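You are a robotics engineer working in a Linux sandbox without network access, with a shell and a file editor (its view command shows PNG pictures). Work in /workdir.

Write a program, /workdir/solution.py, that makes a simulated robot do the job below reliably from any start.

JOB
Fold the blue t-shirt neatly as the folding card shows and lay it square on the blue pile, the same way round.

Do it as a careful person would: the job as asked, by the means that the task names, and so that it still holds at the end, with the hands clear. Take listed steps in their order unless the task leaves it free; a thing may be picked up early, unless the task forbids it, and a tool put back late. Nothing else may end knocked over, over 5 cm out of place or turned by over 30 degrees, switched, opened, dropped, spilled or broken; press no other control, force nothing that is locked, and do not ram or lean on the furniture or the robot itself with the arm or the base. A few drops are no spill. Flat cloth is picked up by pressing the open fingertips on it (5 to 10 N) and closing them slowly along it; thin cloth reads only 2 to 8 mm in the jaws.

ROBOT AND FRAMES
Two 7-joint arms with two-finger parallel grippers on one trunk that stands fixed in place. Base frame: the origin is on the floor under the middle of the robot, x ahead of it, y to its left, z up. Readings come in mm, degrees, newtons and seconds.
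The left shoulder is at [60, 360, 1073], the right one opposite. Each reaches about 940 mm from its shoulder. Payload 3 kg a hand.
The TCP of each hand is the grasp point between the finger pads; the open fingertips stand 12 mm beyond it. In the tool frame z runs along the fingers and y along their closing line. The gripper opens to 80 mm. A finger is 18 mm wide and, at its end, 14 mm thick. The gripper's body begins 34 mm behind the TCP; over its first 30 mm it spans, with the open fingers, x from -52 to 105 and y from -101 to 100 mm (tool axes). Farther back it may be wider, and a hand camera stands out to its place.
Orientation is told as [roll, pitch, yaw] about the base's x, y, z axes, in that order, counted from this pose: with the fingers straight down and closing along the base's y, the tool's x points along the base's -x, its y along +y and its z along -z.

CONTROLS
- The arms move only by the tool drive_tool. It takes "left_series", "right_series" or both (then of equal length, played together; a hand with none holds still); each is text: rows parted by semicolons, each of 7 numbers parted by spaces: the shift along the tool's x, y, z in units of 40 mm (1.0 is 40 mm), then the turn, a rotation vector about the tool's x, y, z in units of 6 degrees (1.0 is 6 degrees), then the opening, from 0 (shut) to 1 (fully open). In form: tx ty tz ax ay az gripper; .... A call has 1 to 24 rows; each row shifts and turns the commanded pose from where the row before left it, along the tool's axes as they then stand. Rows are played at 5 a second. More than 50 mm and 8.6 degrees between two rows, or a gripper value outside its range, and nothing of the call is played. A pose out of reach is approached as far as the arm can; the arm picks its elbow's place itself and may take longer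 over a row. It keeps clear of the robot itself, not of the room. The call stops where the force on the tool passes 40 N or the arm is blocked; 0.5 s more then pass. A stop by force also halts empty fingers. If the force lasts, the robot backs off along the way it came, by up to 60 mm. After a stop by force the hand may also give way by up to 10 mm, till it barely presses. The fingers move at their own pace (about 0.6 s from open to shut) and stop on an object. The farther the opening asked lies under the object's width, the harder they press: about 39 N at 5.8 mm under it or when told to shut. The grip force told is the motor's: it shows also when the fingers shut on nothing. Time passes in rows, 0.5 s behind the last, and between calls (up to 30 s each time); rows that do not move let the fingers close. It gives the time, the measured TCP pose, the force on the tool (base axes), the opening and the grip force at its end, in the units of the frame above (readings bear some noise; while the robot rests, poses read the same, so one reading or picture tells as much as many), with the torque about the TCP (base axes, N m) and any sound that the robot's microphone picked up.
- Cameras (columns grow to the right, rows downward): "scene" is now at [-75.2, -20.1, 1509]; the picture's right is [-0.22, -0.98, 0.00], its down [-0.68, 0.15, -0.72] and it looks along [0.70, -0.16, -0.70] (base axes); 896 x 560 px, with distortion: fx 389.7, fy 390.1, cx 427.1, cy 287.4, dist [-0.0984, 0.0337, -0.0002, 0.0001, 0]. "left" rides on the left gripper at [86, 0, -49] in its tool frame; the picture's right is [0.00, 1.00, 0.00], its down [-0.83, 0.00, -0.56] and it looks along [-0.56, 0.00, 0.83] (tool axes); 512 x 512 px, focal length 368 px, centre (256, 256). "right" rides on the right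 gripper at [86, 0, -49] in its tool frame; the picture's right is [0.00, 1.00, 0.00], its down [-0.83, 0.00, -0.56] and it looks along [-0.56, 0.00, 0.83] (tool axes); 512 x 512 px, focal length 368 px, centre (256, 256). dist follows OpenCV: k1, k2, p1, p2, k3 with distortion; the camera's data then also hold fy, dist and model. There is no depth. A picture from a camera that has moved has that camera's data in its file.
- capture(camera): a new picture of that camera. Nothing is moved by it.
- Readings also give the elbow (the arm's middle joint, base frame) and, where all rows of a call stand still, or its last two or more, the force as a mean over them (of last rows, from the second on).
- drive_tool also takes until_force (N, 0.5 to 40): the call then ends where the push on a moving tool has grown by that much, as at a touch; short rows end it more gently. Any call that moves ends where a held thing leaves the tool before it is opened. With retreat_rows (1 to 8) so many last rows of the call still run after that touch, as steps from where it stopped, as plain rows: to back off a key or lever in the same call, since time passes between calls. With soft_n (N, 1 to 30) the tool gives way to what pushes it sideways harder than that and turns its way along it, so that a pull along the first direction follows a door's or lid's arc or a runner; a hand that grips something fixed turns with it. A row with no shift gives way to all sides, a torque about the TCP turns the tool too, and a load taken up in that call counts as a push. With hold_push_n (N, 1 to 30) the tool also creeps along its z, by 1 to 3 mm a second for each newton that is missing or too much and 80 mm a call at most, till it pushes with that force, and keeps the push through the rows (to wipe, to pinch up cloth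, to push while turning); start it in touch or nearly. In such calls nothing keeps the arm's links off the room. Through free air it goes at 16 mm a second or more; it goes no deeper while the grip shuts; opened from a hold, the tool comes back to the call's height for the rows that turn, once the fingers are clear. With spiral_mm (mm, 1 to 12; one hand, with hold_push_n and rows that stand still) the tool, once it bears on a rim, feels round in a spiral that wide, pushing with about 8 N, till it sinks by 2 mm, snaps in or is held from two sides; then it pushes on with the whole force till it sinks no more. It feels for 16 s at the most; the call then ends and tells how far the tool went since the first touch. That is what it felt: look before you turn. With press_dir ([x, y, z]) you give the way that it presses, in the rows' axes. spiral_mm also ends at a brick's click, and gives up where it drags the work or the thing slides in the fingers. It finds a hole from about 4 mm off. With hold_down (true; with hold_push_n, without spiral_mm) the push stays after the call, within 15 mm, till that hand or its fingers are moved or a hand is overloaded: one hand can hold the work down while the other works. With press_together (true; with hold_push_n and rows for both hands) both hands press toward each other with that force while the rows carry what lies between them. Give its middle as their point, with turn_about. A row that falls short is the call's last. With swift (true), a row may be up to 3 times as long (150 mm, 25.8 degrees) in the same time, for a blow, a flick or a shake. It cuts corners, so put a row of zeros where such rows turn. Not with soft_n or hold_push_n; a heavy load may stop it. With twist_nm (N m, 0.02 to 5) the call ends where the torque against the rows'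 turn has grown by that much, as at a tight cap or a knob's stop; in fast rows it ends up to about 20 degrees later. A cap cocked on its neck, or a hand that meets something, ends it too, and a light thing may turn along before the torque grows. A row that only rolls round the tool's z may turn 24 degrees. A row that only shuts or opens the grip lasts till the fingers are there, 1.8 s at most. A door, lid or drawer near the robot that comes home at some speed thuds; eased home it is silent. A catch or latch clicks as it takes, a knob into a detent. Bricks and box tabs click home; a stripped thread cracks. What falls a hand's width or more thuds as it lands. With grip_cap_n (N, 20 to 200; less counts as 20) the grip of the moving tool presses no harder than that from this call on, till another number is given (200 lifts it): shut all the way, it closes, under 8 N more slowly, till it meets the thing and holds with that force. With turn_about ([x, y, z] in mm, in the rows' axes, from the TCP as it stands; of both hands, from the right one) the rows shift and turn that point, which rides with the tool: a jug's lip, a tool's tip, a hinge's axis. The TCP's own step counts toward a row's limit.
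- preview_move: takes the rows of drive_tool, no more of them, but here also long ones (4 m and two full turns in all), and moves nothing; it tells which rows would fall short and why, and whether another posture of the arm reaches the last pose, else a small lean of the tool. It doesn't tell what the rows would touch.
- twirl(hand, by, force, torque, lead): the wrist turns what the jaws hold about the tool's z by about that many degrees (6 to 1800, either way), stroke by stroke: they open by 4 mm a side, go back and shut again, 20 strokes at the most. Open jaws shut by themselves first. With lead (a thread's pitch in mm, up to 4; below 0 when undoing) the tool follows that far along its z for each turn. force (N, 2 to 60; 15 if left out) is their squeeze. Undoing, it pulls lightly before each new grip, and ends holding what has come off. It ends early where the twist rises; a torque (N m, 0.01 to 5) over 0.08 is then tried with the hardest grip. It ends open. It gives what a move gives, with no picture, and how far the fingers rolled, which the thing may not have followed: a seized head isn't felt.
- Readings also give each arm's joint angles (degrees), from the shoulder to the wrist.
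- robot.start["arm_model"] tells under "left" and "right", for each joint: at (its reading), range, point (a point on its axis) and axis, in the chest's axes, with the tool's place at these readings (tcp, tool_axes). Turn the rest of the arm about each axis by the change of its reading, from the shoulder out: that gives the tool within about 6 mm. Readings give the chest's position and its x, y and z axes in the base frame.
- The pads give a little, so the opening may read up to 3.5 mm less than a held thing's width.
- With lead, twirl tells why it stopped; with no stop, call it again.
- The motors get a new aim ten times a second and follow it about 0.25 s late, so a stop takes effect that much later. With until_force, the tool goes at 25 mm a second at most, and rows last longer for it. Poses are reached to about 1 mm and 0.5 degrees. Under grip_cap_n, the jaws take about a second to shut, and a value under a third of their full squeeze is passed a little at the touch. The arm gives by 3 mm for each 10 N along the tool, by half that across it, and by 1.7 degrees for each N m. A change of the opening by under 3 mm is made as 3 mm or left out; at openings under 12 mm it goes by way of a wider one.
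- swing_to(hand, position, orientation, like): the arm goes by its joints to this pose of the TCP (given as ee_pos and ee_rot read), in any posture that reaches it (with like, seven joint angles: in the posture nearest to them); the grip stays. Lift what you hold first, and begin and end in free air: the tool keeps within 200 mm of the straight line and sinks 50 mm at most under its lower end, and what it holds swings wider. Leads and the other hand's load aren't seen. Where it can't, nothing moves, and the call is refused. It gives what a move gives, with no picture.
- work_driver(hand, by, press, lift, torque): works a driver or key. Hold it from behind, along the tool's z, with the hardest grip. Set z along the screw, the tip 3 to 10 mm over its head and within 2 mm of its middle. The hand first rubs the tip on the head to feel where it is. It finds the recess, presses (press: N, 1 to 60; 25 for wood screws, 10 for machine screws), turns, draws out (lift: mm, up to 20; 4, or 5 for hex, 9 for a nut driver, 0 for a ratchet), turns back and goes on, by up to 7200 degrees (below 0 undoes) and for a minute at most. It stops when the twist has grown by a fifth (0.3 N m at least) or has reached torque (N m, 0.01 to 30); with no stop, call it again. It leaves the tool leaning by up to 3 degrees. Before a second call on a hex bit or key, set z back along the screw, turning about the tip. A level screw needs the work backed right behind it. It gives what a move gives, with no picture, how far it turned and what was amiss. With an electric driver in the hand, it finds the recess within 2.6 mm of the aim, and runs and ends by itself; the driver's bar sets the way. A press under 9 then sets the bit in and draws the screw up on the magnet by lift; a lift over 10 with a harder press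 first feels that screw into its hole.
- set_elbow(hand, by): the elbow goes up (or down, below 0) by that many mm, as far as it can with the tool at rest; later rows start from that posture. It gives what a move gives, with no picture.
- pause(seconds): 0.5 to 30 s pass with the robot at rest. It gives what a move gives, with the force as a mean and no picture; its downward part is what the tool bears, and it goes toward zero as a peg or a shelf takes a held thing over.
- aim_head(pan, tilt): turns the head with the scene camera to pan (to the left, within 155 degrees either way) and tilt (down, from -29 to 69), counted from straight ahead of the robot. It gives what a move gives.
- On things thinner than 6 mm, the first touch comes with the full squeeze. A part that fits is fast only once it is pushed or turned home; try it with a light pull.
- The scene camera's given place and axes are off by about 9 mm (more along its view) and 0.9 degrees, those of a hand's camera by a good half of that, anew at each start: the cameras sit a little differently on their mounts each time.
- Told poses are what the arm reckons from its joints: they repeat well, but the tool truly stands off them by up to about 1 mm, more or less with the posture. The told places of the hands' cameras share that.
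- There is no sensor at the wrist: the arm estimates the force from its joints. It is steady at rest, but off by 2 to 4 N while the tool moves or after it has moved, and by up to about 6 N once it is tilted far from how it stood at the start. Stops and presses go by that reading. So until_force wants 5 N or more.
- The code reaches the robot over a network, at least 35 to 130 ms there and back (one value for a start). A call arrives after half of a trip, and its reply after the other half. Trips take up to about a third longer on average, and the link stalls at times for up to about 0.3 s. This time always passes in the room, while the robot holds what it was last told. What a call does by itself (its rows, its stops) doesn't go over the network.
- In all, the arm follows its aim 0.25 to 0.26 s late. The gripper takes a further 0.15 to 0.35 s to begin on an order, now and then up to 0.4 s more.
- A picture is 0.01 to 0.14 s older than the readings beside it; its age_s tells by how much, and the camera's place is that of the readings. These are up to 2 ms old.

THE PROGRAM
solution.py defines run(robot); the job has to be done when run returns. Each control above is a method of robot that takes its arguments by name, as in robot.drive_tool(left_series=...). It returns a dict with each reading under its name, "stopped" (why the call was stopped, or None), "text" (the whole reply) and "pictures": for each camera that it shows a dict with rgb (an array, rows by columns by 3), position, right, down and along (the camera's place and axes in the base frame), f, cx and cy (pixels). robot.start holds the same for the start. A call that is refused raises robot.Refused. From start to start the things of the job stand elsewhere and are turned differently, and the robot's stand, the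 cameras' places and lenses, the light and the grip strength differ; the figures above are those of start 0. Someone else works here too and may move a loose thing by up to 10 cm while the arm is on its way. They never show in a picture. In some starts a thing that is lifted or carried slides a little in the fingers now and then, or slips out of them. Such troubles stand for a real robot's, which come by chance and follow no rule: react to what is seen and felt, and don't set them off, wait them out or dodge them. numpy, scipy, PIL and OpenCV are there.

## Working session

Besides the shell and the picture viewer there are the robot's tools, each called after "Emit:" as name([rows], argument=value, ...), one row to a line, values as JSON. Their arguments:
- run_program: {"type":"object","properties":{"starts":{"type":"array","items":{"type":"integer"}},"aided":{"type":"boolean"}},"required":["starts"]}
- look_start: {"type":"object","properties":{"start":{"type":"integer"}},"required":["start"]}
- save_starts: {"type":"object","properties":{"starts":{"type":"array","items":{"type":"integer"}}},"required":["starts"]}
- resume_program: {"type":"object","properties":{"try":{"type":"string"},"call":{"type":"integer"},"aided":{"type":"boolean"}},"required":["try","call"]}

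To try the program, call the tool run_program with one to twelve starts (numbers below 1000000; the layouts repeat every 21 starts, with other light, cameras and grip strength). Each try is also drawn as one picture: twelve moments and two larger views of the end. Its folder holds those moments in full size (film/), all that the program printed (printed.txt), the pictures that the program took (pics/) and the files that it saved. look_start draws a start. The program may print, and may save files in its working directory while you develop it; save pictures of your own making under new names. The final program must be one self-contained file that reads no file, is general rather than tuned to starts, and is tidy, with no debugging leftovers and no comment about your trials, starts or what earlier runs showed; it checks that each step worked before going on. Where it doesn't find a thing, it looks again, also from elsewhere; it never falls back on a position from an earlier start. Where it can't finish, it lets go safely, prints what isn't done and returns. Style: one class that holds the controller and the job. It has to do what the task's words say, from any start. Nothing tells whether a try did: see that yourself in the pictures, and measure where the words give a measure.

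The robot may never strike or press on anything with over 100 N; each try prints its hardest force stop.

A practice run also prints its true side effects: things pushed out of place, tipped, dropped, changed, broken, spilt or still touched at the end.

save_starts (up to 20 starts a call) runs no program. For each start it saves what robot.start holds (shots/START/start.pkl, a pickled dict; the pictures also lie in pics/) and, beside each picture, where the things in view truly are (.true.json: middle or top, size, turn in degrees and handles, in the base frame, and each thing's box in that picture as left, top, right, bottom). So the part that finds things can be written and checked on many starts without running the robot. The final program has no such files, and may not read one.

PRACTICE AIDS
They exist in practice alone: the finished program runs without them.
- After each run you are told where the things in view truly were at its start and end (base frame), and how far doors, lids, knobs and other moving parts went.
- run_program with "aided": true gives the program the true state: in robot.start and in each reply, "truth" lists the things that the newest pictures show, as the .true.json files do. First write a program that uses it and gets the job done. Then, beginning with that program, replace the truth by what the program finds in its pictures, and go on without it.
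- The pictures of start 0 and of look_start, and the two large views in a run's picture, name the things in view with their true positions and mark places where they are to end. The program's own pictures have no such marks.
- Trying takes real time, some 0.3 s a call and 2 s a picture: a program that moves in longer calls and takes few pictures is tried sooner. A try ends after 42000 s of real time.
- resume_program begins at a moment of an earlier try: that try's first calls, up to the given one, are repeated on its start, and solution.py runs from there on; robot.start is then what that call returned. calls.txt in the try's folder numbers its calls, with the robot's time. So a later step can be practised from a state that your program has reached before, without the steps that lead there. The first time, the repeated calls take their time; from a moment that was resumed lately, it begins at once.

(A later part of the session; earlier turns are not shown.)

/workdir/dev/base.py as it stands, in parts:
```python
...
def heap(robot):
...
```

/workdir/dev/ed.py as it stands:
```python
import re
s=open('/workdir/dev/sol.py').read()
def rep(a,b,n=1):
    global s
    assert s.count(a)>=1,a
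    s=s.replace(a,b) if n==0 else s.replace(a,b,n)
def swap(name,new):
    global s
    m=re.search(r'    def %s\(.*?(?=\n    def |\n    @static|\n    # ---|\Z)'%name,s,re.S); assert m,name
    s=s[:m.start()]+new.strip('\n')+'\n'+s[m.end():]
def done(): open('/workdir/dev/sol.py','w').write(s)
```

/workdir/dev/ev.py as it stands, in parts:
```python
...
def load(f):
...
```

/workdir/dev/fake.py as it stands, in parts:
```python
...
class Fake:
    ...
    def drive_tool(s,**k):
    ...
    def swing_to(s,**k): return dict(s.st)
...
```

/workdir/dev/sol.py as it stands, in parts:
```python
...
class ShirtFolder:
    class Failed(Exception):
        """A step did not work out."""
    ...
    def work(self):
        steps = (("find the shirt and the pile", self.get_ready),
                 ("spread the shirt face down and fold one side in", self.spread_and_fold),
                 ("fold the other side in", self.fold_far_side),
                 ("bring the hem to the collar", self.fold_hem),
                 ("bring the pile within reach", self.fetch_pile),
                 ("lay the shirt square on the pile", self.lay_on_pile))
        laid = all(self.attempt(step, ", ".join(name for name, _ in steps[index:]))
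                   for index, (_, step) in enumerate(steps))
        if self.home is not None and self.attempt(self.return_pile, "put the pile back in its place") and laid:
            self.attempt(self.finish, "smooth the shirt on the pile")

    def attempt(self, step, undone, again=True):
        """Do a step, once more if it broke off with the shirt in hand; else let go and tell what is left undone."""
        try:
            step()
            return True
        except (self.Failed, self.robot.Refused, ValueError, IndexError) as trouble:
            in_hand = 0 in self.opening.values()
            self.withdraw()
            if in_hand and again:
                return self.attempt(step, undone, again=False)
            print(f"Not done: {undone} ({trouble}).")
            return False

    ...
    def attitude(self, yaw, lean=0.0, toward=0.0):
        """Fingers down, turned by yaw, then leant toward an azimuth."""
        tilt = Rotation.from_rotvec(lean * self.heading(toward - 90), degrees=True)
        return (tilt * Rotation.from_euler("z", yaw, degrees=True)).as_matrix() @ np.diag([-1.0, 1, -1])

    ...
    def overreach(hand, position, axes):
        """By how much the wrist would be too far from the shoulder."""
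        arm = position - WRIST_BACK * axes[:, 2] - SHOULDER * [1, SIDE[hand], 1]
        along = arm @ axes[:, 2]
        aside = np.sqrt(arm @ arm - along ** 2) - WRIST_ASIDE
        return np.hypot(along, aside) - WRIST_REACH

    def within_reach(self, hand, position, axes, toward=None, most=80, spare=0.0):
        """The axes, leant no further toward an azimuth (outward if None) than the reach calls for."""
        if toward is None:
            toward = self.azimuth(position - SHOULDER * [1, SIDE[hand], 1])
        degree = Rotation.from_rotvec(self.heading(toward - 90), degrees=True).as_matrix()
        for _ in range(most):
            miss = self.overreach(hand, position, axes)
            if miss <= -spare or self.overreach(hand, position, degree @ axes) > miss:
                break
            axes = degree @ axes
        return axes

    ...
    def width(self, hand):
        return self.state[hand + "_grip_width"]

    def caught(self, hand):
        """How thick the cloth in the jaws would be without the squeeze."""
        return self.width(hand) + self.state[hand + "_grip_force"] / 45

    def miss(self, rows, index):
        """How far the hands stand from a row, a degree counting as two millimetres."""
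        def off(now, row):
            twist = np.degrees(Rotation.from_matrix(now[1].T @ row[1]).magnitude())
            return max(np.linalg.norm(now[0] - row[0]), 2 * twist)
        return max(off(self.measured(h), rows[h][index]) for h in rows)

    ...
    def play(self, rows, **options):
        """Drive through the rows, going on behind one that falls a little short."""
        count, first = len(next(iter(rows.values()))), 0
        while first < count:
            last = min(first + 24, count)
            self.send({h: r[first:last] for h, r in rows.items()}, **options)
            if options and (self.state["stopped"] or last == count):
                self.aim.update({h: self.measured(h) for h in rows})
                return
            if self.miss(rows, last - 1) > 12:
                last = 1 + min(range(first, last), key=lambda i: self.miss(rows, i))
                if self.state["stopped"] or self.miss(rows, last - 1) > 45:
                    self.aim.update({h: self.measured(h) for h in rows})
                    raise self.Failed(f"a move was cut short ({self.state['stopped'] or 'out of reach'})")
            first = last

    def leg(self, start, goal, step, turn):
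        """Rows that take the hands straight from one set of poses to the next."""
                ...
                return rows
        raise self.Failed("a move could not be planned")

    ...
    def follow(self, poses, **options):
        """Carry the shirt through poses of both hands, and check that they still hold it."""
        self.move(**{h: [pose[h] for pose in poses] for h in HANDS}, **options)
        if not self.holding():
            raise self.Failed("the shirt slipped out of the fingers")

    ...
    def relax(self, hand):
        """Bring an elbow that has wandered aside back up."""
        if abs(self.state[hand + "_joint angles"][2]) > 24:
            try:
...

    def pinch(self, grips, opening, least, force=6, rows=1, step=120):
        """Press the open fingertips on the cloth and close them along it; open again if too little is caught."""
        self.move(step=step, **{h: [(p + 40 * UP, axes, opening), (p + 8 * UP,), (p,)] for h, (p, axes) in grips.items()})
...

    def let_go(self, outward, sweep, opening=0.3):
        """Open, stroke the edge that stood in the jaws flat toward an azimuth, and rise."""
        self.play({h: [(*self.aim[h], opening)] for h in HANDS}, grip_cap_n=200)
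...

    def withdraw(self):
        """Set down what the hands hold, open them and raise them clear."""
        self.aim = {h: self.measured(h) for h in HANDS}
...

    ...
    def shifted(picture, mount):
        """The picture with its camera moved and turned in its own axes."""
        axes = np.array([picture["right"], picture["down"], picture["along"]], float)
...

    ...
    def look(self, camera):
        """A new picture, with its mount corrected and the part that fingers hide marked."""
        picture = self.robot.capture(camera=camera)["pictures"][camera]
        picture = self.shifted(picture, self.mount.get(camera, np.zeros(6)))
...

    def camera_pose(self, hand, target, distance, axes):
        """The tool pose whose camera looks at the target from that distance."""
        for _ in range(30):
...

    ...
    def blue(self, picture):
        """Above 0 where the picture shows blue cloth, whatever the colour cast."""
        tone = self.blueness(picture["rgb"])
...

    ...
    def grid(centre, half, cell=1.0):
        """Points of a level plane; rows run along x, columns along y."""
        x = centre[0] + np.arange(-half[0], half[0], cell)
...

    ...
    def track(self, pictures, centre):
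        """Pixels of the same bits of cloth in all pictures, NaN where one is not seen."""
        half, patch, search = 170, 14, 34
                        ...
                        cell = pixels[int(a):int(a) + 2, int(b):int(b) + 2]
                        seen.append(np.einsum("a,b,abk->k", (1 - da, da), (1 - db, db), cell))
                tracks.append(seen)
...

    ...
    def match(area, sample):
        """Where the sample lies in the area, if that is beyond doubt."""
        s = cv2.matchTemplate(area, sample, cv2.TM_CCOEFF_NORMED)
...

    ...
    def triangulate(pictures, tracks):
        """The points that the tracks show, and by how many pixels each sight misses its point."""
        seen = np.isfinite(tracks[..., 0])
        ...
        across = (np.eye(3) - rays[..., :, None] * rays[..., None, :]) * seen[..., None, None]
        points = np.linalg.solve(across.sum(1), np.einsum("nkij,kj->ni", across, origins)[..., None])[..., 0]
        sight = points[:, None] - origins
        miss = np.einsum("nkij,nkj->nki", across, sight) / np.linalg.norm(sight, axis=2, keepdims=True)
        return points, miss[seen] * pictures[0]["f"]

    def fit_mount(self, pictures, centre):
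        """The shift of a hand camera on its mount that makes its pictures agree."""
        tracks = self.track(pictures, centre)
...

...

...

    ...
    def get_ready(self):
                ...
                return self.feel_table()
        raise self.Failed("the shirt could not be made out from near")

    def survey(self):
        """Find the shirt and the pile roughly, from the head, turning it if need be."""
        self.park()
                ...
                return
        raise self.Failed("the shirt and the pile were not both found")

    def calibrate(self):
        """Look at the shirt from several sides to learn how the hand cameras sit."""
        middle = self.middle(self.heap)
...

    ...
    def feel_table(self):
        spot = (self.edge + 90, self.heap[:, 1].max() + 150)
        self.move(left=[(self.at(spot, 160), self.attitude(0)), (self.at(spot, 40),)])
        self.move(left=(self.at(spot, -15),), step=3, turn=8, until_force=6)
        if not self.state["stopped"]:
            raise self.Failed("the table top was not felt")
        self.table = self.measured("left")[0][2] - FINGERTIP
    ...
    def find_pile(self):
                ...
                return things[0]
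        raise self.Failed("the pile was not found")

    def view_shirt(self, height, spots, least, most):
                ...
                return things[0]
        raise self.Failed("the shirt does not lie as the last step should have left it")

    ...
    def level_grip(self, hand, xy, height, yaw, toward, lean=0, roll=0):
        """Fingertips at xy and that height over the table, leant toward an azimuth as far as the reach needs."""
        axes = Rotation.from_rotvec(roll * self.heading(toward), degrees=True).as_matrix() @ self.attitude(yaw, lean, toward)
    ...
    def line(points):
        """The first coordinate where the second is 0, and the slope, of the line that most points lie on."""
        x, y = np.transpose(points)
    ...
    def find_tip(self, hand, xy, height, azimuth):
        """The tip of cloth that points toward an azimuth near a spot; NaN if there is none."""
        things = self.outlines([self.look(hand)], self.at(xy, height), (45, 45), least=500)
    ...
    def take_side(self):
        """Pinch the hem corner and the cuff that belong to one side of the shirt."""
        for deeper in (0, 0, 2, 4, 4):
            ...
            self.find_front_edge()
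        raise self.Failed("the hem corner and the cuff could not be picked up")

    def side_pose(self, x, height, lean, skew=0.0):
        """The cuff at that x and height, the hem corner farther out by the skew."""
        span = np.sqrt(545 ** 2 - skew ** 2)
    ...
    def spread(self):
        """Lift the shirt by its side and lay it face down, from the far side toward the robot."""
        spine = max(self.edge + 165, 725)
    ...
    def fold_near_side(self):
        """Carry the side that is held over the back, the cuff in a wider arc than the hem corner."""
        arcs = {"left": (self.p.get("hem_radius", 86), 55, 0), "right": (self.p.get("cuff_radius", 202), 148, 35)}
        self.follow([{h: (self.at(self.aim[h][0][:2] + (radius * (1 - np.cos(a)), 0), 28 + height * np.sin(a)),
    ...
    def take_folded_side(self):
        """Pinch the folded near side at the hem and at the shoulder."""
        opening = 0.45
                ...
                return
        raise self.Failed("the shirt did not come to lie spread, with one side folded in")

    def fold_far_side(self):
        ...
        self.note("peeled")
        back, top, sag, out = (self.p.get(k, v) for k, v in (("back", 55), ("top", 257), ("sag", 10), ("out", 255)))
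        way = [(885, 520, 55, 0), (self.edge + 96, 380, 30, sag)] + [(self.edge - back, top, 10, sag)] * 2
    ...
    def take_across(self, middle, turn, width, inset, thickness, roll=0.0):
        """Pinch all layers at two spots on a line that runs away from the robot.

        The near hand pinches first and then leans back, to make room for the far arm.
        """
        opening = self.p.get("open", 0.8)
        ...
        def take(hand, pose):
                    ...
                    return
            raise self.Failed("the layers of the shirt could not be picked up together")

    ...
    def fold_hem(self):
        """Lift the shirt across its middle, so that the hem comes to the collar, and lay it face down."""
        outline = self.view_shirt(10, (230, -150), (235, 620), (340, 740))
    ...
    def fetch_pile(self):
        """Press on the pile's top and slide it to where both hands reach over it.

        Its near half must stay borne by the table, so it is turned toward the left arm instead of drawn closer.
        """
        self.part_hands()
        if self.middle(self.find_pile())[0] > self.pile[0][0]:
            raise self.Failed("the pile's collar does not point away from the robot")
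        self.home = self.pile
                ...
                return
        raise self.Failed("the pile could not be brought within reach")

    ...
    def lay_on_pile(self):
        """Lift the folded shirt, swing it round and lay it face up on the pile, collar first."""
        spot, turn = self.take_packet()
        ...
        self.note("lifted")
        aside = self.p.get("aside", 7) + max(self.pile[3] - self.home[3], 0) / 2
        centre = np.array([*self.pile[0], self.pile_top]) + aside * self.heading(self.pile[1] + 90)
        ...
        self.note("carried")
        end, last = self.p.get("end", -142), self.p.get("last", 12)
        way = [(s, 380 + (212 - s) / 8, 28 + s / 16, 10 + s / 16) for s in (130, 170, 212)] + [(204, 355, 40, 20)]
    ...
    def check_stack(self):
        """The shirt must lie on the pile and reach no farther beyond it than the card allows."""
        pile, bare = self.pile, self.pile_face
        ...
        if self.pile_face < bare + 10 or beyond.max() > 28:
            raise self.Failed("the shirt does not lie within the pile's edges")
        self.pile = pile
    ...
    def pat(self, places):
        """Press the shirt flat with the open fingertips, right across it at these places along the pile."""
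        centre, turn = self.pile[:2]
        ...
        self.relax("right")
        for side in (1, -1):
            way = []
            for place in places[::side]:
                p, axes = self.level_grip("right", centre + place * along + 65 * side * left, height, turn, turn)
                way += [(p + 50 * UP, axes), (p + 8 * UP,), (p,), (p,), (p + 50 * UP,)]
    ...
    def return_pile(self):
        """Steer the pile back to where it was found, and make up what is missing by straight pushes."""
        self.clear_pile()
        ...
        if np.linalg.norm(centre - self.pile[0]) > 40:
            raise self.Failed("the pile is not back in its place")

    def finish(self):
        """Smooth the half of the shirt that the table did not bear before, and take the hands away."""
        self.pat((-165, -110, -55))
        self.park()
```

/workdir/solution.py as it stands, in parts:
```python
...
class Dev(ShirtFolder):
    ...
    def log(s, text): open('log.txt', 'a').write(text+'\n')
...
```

```bash
cd /workdir; TAG=findpile python dev/ev.py 041; python dev/bx.py 041; python dev/lg.py 041 | cut -c1-75; python dev/sw.py 041; grep -E "STOP|SHORT" runs/041*/log.txt | cut -c1-200
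```

```text
108  1 12 12 255            med 26 p99 55 top 33 up  6 | near -181/-184 neck 167,  2 | left 135/145 right 132/136
109  1 10 10 245            med 22 p99 55 top 33 up 11 | near -188/-191 neck 159, 17 | left 147/153 right 131/148
110  1 12 12 247            med 22 p99 44 top 40 up 18 | near -190/-194 neck 144, -4 | left 138/146 right 135/137
111  1 12 12 255            med 22 p99 48 top 34 up 12 | near -178/-181 neck 170,  4 | left 141/145 right 142/148
112  1 10 10 245            med 20 p99 55 top 35 up 14 | near -189/-194 neck 150, -6 | left 142/154 right 131/143
113  1 12 12 247            med 20 p99 55 top 30 up 10 | near -188/-191 neck 161, -3 | left 134/141 right 144/159
114  1 12 12 255            med 18 p99 55 top 39 up 22 | near -190/-191 neck 157, 10 | left 138/141 right 129/133
115  1 10 10 245            med 19 p99 36 top 35 up 16 | near -191/-200 neck 162, 12 | left 149/154 right 129/133
116  1 12 12 247            med 19 p99 31 top 31 up 12 | near -190/-191 neck 157, 17 | left 143/150 right 133/136
117  1 12 12 255            med 22 p99 43 top 35 up 13 | near -190/-193 neck 163, -2 | left 138/154 right 135/140
118  1 10 10 245            med 22 p99 37 top 33 up 11 | near -188/-193 neck 162, 15 | left 139/153 right 130/137
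119  1 12 12 247            med 22 p99 55 top 42 up 20 | near -192/-192 neck 150, 10 | left 136/144 right 130/133
041_start108  ( 143  147   7) ( 158 -126   4) (-171  122  11) (-166 -125  23) Wfar 272 Wnear 247 hem [[123, 51], [129, -52]] cuffs [[91, -23], [70, -23]]
041_start109  ( 131  157  -4) ( 137 -148  -3) (-177  134  19) (-175 -116   8) Wfar 306 Wnear 250 hem [[129, 89], [125, -75]] cuffs [[96, -26], [64, 12]]
041_start110  ( 133  142  11) ( 145  -97  28) (-189  132  10) (-173 -122  20) Wfar 240 Wnear 254 hem [[85, 51], [111, -36]] cuffs [[57, -13], [63, -3]]
041_start111  ( 148  134  18) ( 166 -141  16) (-176  133  11) (-167 -138  15) Wfar 274 Wnear 271 hem [[113, 76], [128, -65]] cuffs [[90, -14], [82, 18]]
041_start112  ( 127  146  32) ( 147 -130  10) (-185  124  17) (-169 -124   8) Wfar 275 Wnear 248 hem [[129, 93], [157, -61]] cuffs [[89, 3], [57, -21]]
041_start113  ( 148  141  11) ( 134 -153  -9) (-171  132  13) (-177 -133   6) Wfar 295 Wnear 265 hem [[120, 42], [127, -85]] cuffs [[74, -44], [70, -8]]
041_start114  ( 144  121  15) ( 153 -121   1) (-178  144  14) (-174 -125  13) Wfar 242 Wnear 269 hem [[109, 59], [118, -52]] cuffs [[77, -26], [61, -8]]
041_start115  ( 134  141  -1) ( 148 -119   5) (-186  141   7) (-179 -125  12) Wfar 260 Wnear 266 hem [[82, 46], [110, -23]] cuffs [[72, 10], [56, 12]]
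041_start116  ( 139  155  -9) ( 160 -127  10) (-187  129  14) (-170 -130  12) Wfar 283 Wnear 259 hem [[111, 62], [135, -53]] cuffs [[90, -18], [67, 32]]
041_start117  ( 135  159  -7) ( 165 -125   4) (-185  129  16) (-175 -132   7) Wfar 284 Wnear 261 hem [[93, 57], [120, -68]] cuffs [[67, -19], [83, -14]]
041_start118  ( 142  155   6) ( 150 -124  13) (-186  121  18) (-174 -122  13) Wfar 279 Wnear 243 hem [[110, 81], [113, -69]] cuffs [[97, -12], [68, -22]]
041_start119  ( 138  144  23) ( 121 -127  17) (-177  134  20) (-172 -129  20) Wfar 271 Wnear 263 hem [[120, 74], [103, -67]] cuffs [[77, -35], [69, 0]]
041_start108 hemL [1. 2.] hemR [ 1. -5.] neck [0. 0.] top 837 835 822 ['L[5
041_start109 hemL [0. 1.] hemR [ 0. -2.] neck [-0. -1.] top 846 832 825 ['L
041_start110 hemL [0. 0.] hemR [0. 1.] neck [-0.  2.] top 847 837 820 ['L[4
041_start111 hemL [0. 0.] hemR [ 1. -1.] neck [ 1. -0.] top 836 821 814 ['L
041_start112 hemL [ 2. -1.] hemR [-2. -2.] neck [ 1. -4.] top 841 833 824 [
041_start113 hemL [1. 1.] hemR [0. 0.] neck [ 1. -0.] top 841 826 816 ['L[5
041_start114 hemL [ 4. -1.] hemR [ 1. -0.] neck [ 1. -1.] top 837 828 818 [
041_start115 hemL [ 4. -0.] hemR [1. 1.] neck [-1. -1.] top 846 833 816 ['L
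041_start116 hemL [3. 1.] hemR [-0. -1.] neck [-1. -1.] top 846 836 817 ['L
041_start117 hemL [3. 1.] hemR [ 1. -0.] neck [0. 0.] top 838 833 815 ['L[4
041_start118 hemL [-0. -1.] hemR [2. 0.] neck [ 2. -2.] top 844 838 824 ['L
041_start119 hemL [0. 0.] hemR [-1.  1.] neck [0. 0.] top 841 829 821 ['L[5
041
110  1 12 12 247    e510 near  16  11   5   7  13 far 267 263 260 266 270 W 251 252 255 259 257 neckoff  -4 w3.8/3.8 F[-1,-2,1][0,1,-1]
112  1 10 10 245    e508 near  16   5  -1   6  12 far 252 250 253 260 271 W 236 245 254 254 259 neckoff -14 w3.6/4.0 F[0,0,0][-1,3,-2]
114  1 12 12 255    e509 near  14   7   3   8  16 far 269 267 261 266 271 W 255 260 258 258 255 neckoff -12 w4.0/3.5 F[-2,0,-3][-1,7,4]
115  1 10 10 245    e510 near  16   5  -4   2  16 far 260 253 250 265 280 W 244 248 254 263 264 neckoff   5 w3.9/4.3 F[3,0,3][0,1,1]
116  1 12 12 247    e510 near   4  -1  -2   3  13 far 256 252 258 263 270 W 252 253 260 260 257 neckoff  -8 w5.9/4.0 F[-2,-3,-2][1,1,2]
117  1 12 12 255    e511 near   6  10   8  10  19 far 270 261 261 268 277 W 264 251 253 258 258 neckoff -12 w5.5/3.8 F[0,0,-1][0,4,-2]
108  1 12 12 255    e560 near  26  15  10  10  17 far 260 258 258 262 271 W 234 243 248 252 254 neckoff  -6 w4.2/3.6 F[-1,0,1][0,2,-4]
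109  1 10 10 245    e560 near   6   0   2   6  12 far 265 264 259 262 269 W 259 264 258 256 257 neckoff  -3 w3.7/3.3 F[-2,-1,-2][0,1,-2]
111  1 12 12 255    e560 near  28  20  11  12  20 far 290 267 268 276 285 W 262 247 258 264 265 neckoff  13 w4.7/4.3 F[-3,-1,-1][1,3,-2]
113  1 12 12 247    e559 near   6   0   1   3  10 far 266 264 264 265 266 W 260 264 263 262 256 neckoff  -1 w5.5/3.8 F[-1,-2,0][1,2,-4]
118  1 10 10 245    e559 near   3   3   3   7  14 far 260 257 255 261 269 W 257 254 252 254 255 neckoff  -4 w4.0/3.9 F[0,2,-2][-1,0,1]
119  1 12 12 247    e558 near   6  -2   0   4  12 far 258 258 258 262 269 W 252 260 258 258 257 neckoff  -2 w4.2/4.0 F[-4,2,-1][-3,4,-4]
runs/041_start109/log.txt:   STOP call 103 drive_tool stopped in row 3 (left hand): the held thing left the tool; the commanded pose is now the measured one
runs/041_start110/log.txt:   STOP call 104 drive_tool stopped in row 3 (left hand): the held thing left the tool; the commanded pose is now the measured one
runs/041_start111/log.txt:   STOP call 114 drive_tool stopped in row 3 (left hand): the held thing left the tool; the commanded pose is now the measured one
runs/041_start112/log.txt:   STOP call 104 drive_tool stopped in row 3 (left hand): the held thing left the tool; the commanded pose is now the measured one
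runs/041_start115/log.txt:   STOP call 66 drive_tool stopped in row 3 (left hand): the held thing left the tool; the commanded pose is now the measured one
runs/041_start115/log.txt:   STOP call 104 drive_tool stopped in row 3 (left hand): the held thing left the tool; the commanded pose is now the measured one
runs/041_start116/log.txt:   STOP call 103 drive_tool stopped in row 3 (left hand): the held thing left the tool; the commanded pose is now the measured one
runs/041_start118/log.txt:   STOP call 124 drive_tool stopped in row 3 (left hand): the held thing left the tool; the commanded pose is now the measured one
```

View /workdir/pics/a.jpg

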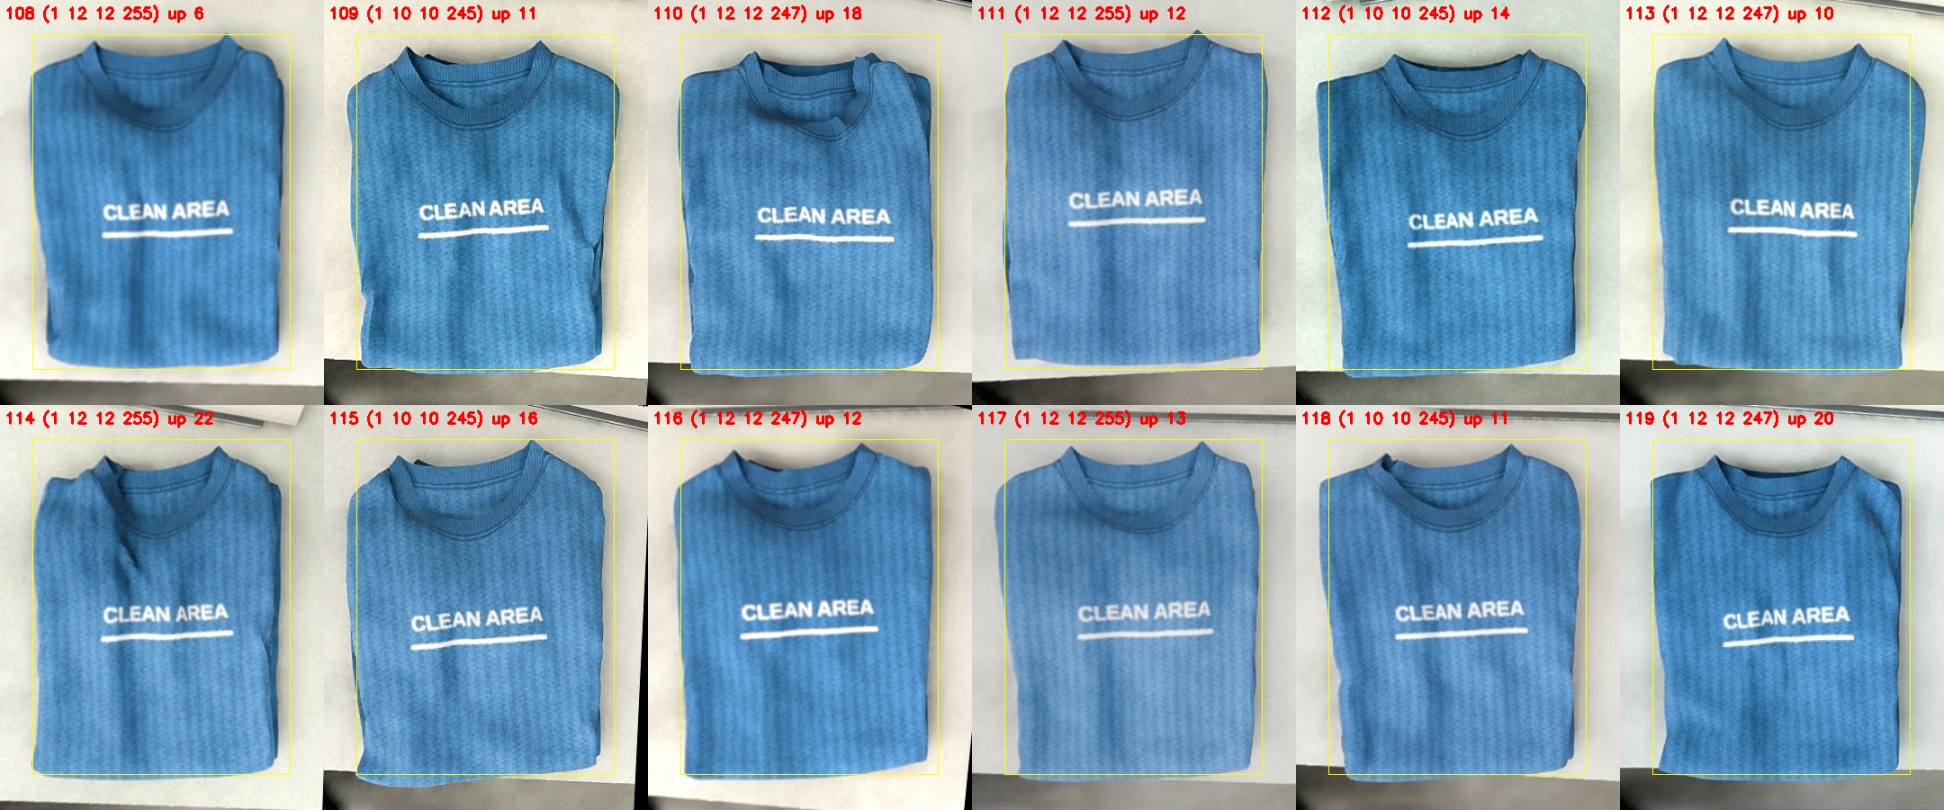

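View /workdir/pics/b.jpg

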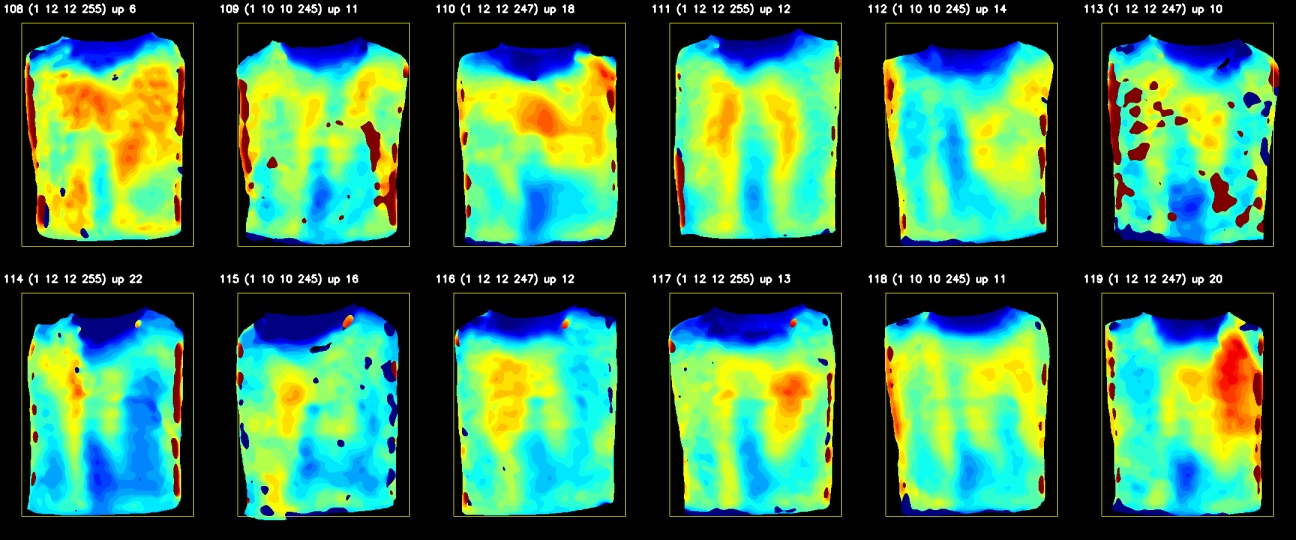

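```bash
cd /workdir; grep -n -i -E "^#|stopp|passed" runs/041_start113/texts.txt | grep -i -B1 -E "stopp|passed" | cut -c1-260; grep -n -i "force" runs/041_start113/calls.txt | head; sed -n '/== fold_hem/,/== fetch/p' runs/041_start113/log.txt | sed 's/ own[^ ]*//' | cut -c1-330; ls runs/041_start113/pics | tail -5; ls runs/014*/pics | tail -4
```

```text
184:#22 drive_tool {'until_force': '6', 'left_series': '0.0151 -0.0057 0.0473 0.0000 0.0167 -0.0000 1.0000; 0.0000 -'}
207:stopped in row 12 (left hand): the force on the tool passed its limit at 40 N (the readings are from after th
--
1395:#89 drive_tool {'until_force': '6', 'right_series': '-0.0124 0.0050 0.0752 0.0333 -0.0000 -0.0000 1.0000; 0.0000 '}
1418:stopped in row 8 (right hand): the force on the tool changed by as much as was asked; the commanded 
80 == fold_hem t115.6 L[758,-16,892] w52.5 R[588,-16,891] w51.6 J[25,61,6,50,-6,70,-150][62,26,-29,125,-21,11,57] neck[715,320,742] o0.26 top784 box[[812,321,754],[549,330,762],[550,21,769],[796,12,761]] @20:50
   found (([766. ,  27.8]), ([602. ,  23.9]), 1.3633988141880422, 262.0, 27.388275871505904)
92 dragged t136.3 L[500,450,1102] w52.5 R[670,-239,788] w79.2 J[0,-18,-10,134,-4,65,-89][-12,41,24,109,-27,36,-36] neck[715,320,742] o0.26 top784 F[1,-6,14] folded blue [672,-235,767]/-69.0 folded blue [676,-245,749]/-72.0 @20:52
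97 == fetch_pile t139.8 L[500,450,1102] w52.5 R[656,-198,1137] w79.5 J[0,-18,-10,134,-4,65,-89][-8,18,35,88,-30,88,-59] neck[715,320,742] o0.26 top784 box[[812,321,754],[549,330,762],[550,21,769],[796,12,761]] F[-2,0,-2] folded blue [671,-234,769]/-69.0 folded blue [675,-245,749]/-72.0 @20:52
173_right.png
175_right.json
175_right.png
177_right.json
177_right.pngls: cannot access 'runs/014*/pics': No such file or directory
```

```bash
cd /workdir; sed -n 160,232p runs/041_start113/texts.txt | grep -E "^#|left_ee_pos|left_force|stopped|time" | cut -c1-420; echo; for d in runs/041_start*; do python - $d <<'EOF'
import sys,re,pickle,glob
d=sys.argv[1]; T=open(d+'/texts.txt').read()
b=[x for x in T.split('\n#') if 'until_force' in x.split('\n')[0]]
print(d[5:],pickle.load(open(sorted(glob.glob(d+'/state*.pkl'))[-1],'rb'))['table'],[(re.search(r'stopped in row (\d+)',x) or [0,0])[1] for x in b],[re.search(r'%s_force: (.*)'%h,x).group(1) for h,x in zip(('left','right'),b)])
EOF
done; cat runs/041_start113/pics/177_right.json | head -c 600; ls runs/041_start113/pics | grep true | tail -2
```

```text
#21 drive_tool {'swift': 'True', 'left_series': '-0.9698 1.6613 0.7522 0.0095 -1.7167 0.0136 1.0000; -0.8323 '}
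time: 16.4
left_ee_pos: [649.6, 267.4, 779.0]
left_force: [-0.8, 0.0, 2.1]
#22 drive_tool {'until_force': '6', 'left_series': '0.0151 -0.0057 0.0473 0.0000 0.0167 -0.0000 1.0000; 0.0000 -'}
time: 19.2
left_ee_pos: [648.2, 267.2, 752.3]
left_force: [-1.2, -0.2, 1.4]
stopped in row 12 (left hand): the force on the tool passed its limit at 40 N (the readings are from after th
#23 drive_tool {'swift': 'True', 'left_series': '-0.0100 -0.0004 -1.8500 0.0000 0.0000 0.0000 1.0000; -0.0100'}
time: 20.9
left_ee_pos: [649.5, 266.1, 899.9]
left_force: [0.1, -0.3, 0.6]
#24 drive_tool {'swift': 'True', 'left_series': '-0.5308 -1.0174 0.0216 -0.5117 0.1543 2.9059 1.0000; -0.8313', 'right_series': '-0.7103 0.5856 0.5736 -0.0339 -0.2419 -0.0572 1.0000; -0.698'}
time: 22.7

041_start108 740.7 ['11', '7', '5'] ['[-0.4, 0.4, 2.4]', '[0.3, -0.9, 1.2]']
041_start109 740.2 ['11', '8'] ['[-0.3, 1.3, -0.2]', '[0.3, 1.3, 1.5]']
041_start110 740.6 ['11', '7'] ['[-2.3, -0.6, 0.8]', '[-0.7, -2.1, 0.0]']
041_start111 740.3 ['12', '7', '7'] ['[-1.4, 2.1, 3.0]', '[0.7, 0.5, 0.1]']
041_start112 740.4 ['12', '7'] ['[0.8, -0.1, -0.5]', '[-1.9, 1.4, -1.1]']
041_start113 740.3 ['12', '8'] ['[-1.2, -0.2, 1.4]', '[-0.5, 1.6, -0.4]']
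041_start114 740.7 ['12', '7'] ['[0.0, 0.9, 0.1]', '[-0.9, 4.5, 1.9]']
041_start115 740.7 ['12', '6'] ['[1.3, 0.3, 0.2]', '[-1.1, 0.3, 0.9]']
041_start116 740.4 ['12', '7'] ['[1.0, -1.6, 0.5]', '[0.7, 0.6, 0.4]']
041_start117 740.5 ['10', '8'] ['[-0.7, 0.7, -0.7]', '[0.3, 0.5, 0.2]']
041_start118 739.9 ['11', '6', '5', '6'] ['[-0.3, 1.6, 0.5]', '[1.8, 1.1, 2.4]']
041_start119 740.4 ['11', '7'] ['[0.0, 1.2, -0.4]', '[-0.5, 0.2, 0.0]']
{"position": [735.6, -332.6, 930.8], "right": [1.0, -0.0014, 0.0008], "down": [-0.0013, -0.4063, 0.9137], "along": [-0.0009, -0.9137, -0.4063], "f": 368.1, "cx": 256.0, "cy": 256.0, "age_s": 0.036}
```

```bash
cd /workdir; cat > /tmp/e.py <<'EOF'
exec(open('/workdir/dev/ed.py').read())
rep('("out", 255)','("out", 249)'); rep('"aside", 7','"aside", 5'); rep('"end", -142','"end", -139'); rep('"cuff_radius", 202','"cuff_radius", 201')
rep('''        for side in (1, -1):
            way = []
            for place in places[::side]:
                p, axes = self.level_grip("right", centre + place * along + 65 * side * left, height, turn, turn)''',
'''        for lane, order in ((65, 1), (24, -1), (-24, 1), (-65, -1)):
            way = []
            for place in places[::order]:
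                p, axes = self.level_grip("right", centre + place * along + lane * left, height, turn, turn)''')
rep('(self.at(spot, 40),)])','(self.at(spot, 36),)])'); rep('self.move(left=(self.at(spot, -15),), step=3,','self.move(left=(self.at(spot, -11),), step=2,')
rep('''        self.pat((-165, -110, -55))
        self.park()
''','''        self.pat((-165, -110, -55))
        self.find_pile()
        self.park()
        if max(np.subtract(self.pile[2:], self.home[2:])) > 35:
            raise self.Failed("the shirt stands out over the pile")
''')
done()
EOF
python /tmp/e.py; cp dev/sol.py dev/sol_042.py
cat > dev/final.py <<'EOF'
"""Fold the blue t-shirt as the card shows and lay it square on the blue pile.

Base frame, millimetres and degrees; azimuths count from straight ahead toward
the left. Only a strip along the table's front edge is within reach of both
hands, so the shirt is worked on lying along that edge, hem to the left and
collar to the right, and the pile is slid over to receive it and then slid back.

A pose is (position, tool axes), a waypoint is (position, tool axes, opening),
and a box is (middle, azimuth, length, width).
"""
from contextlib import suppress

import cv2
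import numpy as np
from scipy.interpolate import CubicHermiteSpline
from scipy.optimize import least_squares
from scipy.spatial.transform import Rotation

HANDS = ("left", "right")
SIDE = {"left": 1, "right": -1}
UP = np.array([0.0, 0.0, 1.0])

# The robot
FINGERS_DOWN = np.diag([-1.0, 1.0, -1.0])
FINGERTIP = 12.0
HALF_FINGER = 9.0
HALF_OPENING = 40.0
CAMERA_IN_TOOL = np.array([86.0, 0.0, -49.0])
CAMERA_AXIS = np.array([-0.5617, 0.0, 0.8274])
SHOULDER = np.array([60.0, 360.0, 1073.0])
WRIST_BACK, WRIST_ASIDE, WRIST_REACH = 207.0, 88.0, 708.0
ELBOW_UP = [0, 20, 0, 90, 0, 80, 0]

# The work
USUAL_TABLE = 740.0     # only where to begin feeling for the top
HEM_TO_CUFF = 545.0     # the side of the shirt, held straight
COLLAR_TO_FOLD = 368.0  # length of the folded shirt
WIDE_PINCH = 0.8        # an opening that gathers all layers
LEAST_SPAN = 152.0      # between two hands in line with the robot
TWIST = 10.0            # inward turn of each hand, against a hanging shirt's splaying
SLIDE_FORCE = 14.0      # newtons on the pile's top


class ShirtFolder:
    """The controller and the job. A step that does not work out raises RuntimeError."""

    def __init__(self, robot):
        self.robot = robot
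        self.state = dict(robot.start)
        self.aim = {h: self.measured(h) for h in HANDS}
        self.opening = {h: 1.0 for h in HANDS}
        self.mount = {h: np.zeros(6) for h in HANDS}
        self.table = USUAL_TABLE
        self.edge = None       # x of the table's front edge
        self.overview = None   # the head's picture
        self.heap = None       # outline of the crumpled shirt
        self.pile = None       # box of the pile as it stands
        self.home = None       # box of the pile before it is slid
        self.pile_face = None  # z of the pile's top as seen
        self.pile_top = None   # z of the bare pile's top as felt
        self.grasp = None      # each hand's place and axes on a fold that both hold

    def work(self):
        steps = (("find the shirt and the pile", self.get_ready),
                 ("spread the shirt face down and fold one side in", self.spread_and_fold),
                 ("fold the other side in", self.fold_far_side),
                 ("bring the hem to the collar", self.fold_hem),
                 ("bring the pile within reach", self.fetch_pile),
                 ("lay the shirt square on the pile", self.lay_on_pile))
        laid = all(self.attempt(step, ", ".join(name for name, _ in steps[index:]))
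                   for index, (_, step) in enumerate(steps))
        if self.home is not None and self.attempt(self.return_pile, "put the pile back in its place") and laid:
            self.attempt(self.finish, "leave the shirt smooth on the pile")

    def attempt(self, step, undone, again=True):
        """Do a step, once more if it broke off with the shirt in hand; else let go and tell what is left undone."""
        try:
            step()
            return True
        except (RuntimeError, ValueError, IndexError, cv2.error, self.robot.Refused) as trouble:
            in_hand = 0 in self.opening.values()
            self.withdraw()
            if in_hand and again:
                return self.attempt(step, undone, again=False)
            print(f"Not done: {undone} ({trouble}).")
            return False

    # ------------------------------------------------------------ geometry

    @staticmethod
    def heading(azimuth):
        a = np.radians(azimuth)
        return np.array([np.cos(a), np.sin(a), 0.0])

    @staticmethod
    def azimuth(v):
        return float(np.degrees(np.arctan2(v[1], v[0])))

    def frame(self, azimuth):
        """Rows: the level direction of that azimuth, and the one to its left."""
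        return np.array([self.heading(azimuth)[:2], self.heading(azimuth + 90)[:2]])

    def attitude(self, yaw, lean=0.0, toward=0.0):
        """Fingers down, turned by yaw, then leant toward an azimuth."""
        tilt = Rotation.from_rotvec(lean * self.heading(toward - 90), degrees=True)
        return (tilt * Rotation.from_euler("z", yaw, degrees=True)).as_matrix() @ FINGERS_DOWN

    def at(self, xy, height):
        return np.array([xy[0], xy[1], self.table + height])

    @staticmethod
    def overreach(hand, position, axes):
        """By how much the wrist would be too far from the shoulder."""
        arm = position - WRIST_BACK * axes[:, 2] - SHOULDER * [1, SIDE[hand], 1]
        along = arm @ axes[:, 2]
        aside = np.sqrt(arm @ arm - along ** 2) - WRIST_ASIDE
        return np.hypot(along, aside) - WRIST_REACH

    def within_reach(self, hand, position, axes, toward=None, most=80, spare=0.0):
        """The axes, leant no further toward an azimuth (outward if None) than the reach calls for."""
        if toward is None:
            toward = self.azimuth(position - SHOULDER * [1, SIDE[hand], 1])
        degree = Rotation.from_rotvec(self.heading(toward - 90), degrees=True).as_matrix()
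        for _ in range(most):
            miss = self.overreach(hand, position, axes)
            if miss <= -spare or self.overreach(hand, position, degree @ axes) > miss:
                break
            axes = degree @ axes
        return axes

    def pose(self, hand, position, yaw, lean, toward=None, spare=5.0):
        """A pose that leans toward an azimuth (outward if None) by that much, or by more if the reach needs it."""
        if toward is None:
            toward = self.azimuth(position - SHOULDER * [1, SIDE[hand], 1])
        axes = self.attitude(yaw, lean, toward)
        return position, self.within_reach(hand, position, axes, toward, int(80 - lean), spare)

    def level_grip(self, hand, xy, height, yaw, toward, lean=0, roll=0):
        """Fingertips at xy and that height over the table, leant toward an azimuth as far as the reach needs."""
        rolled = Rotation.from_rotvec(roll * self.heading(toward), degrees=True).as_matrix()
        axes = rolled @ self.attitude(yaw, lean, toward)
        axes = self.within_reach(hand, self.at(xy, 20), axes, toward, most=int(21 - lean))
        fingers = axes[:, 2]
        return self.at(xy, height + HALF_FINGER * abs(fingers @ self.heading(toward))) - FINGERTIP * fingers, axes

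    # -------------------------------------------------------------- motion

    def measured(self, hand):
        turn = Rotation.from_euler("xyz", self.state[hand + "_ee_rot"], degrees=True)
        return np.array(self.state[hand + "_ee_pos"], float), turn.as_matrix() @ FINGERS_DOWN

    def width(self, hand):
        return self.state[hand + "_grip_width"]

    def caught(self, hand):
        """How thick the cloth in the jaws would be without the squeeze."""
        return self.width(hand) + self.state[hand + "_grip_force"] / 45

    def miss(self, rows, index):
        """How far the hands stand from a row, a degree counting as two millimetres."""
        def off(now, row):
            twist = np.degrees(Rotation.from_matrix(now[1].T @ row[1]).magnitude())
            return max(np.linalg.norm(now[0] - row[0]), 2 * twist)
        return max(off(self.measured(h), rows[h][index]) for h in rows)

    def send(self, rows, **options):
        """One call through rows of waypoints, counted from where the hands truly are."""
        for hand, waypoints in rows.items():
            position, axes = self.measured(hand)
            text = []
            for to, to_axes, opening in waypoints:
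                shift = axes.T @ (to - position)
                turn = Rotation.from_matrix(axes.T @ to_axes).as_rotvec(degrees=True)
                if np.linalg.norm(shift) > 49.5 or np.linalg.norm(turn) > 8.5:
                    options["swift"] = True
                text.append(" ".join(f"{v:.4f}" for v in (*shift / 40, *turn / 6, opening)))
                position, axes = to, to_axes
            options[hand + "_series"] = "; ".join(text)
            self.aim[hand], self.opening[hand] = (position, axes), opening
        self.state.update(self.robot.drive_tool(**options))

    def play(self, rows, **options):
        """Drive through the rows, going on behind one that falls a little short.

        With options the hands may end elsewhere, as at a touch; they then stay there.
        """
        count, first = len(next(iter(rows.values()))), 0
        while first < count:
            last = min(first + 24, count)
            self.send({h: r[first:last] for h, r in rows.items()}, **options)
            if options and (self.state["stopped"] or last == count):
                self.aim.update({h: self.measured(h) for h in rows})
                return
            if self.miss(rows, last - 1) > 12:
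                last = 1 + min(range(first, last), key=lambda i: self.miss(rows, i))
                if self.state["stopped"] or self.miss(rows, last - 1) > 45:
                    self.aim.update({h: self.measured(h) for h in rows})
                    raise RuntimeError(f"a move was cut short: {self.state['stopped'] or 'out of reach'}")
            first = last

    def leg(self, start, goal, step, turn):
        """Rows, none longer than step and turn, that take the hands straight from one waypoint to the next."""
        for count in range(1, 200):
            rows, fine = {}, True
            for h, (position, axes, opening) in goal.items():
                spin = Rotation.from_matrix(start[h][1].T @ axes).as_rotvec()
                rows[h] = []
                last = start[h]
                for t in np.arange(1, count + 1) / count:
                    p = start[h][0] + (position - start[h][0]) * t
                    a = self.within_reach(h, p, start[h][1] @ Rotation.from_rotvec(spin * t).as_matrix(), spare=-8)
                    fine &= np.linalg.norm(p - last[0]) <= step
                    fine &= np.degrees(Rotation.from_matrix(last[1].T @ a).magnitude()) <= turn
                    last = p, a, opening
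                    rows[h].append(last)
            if fine:
                return rows
        raise RuntimeError("a move could not be planned")

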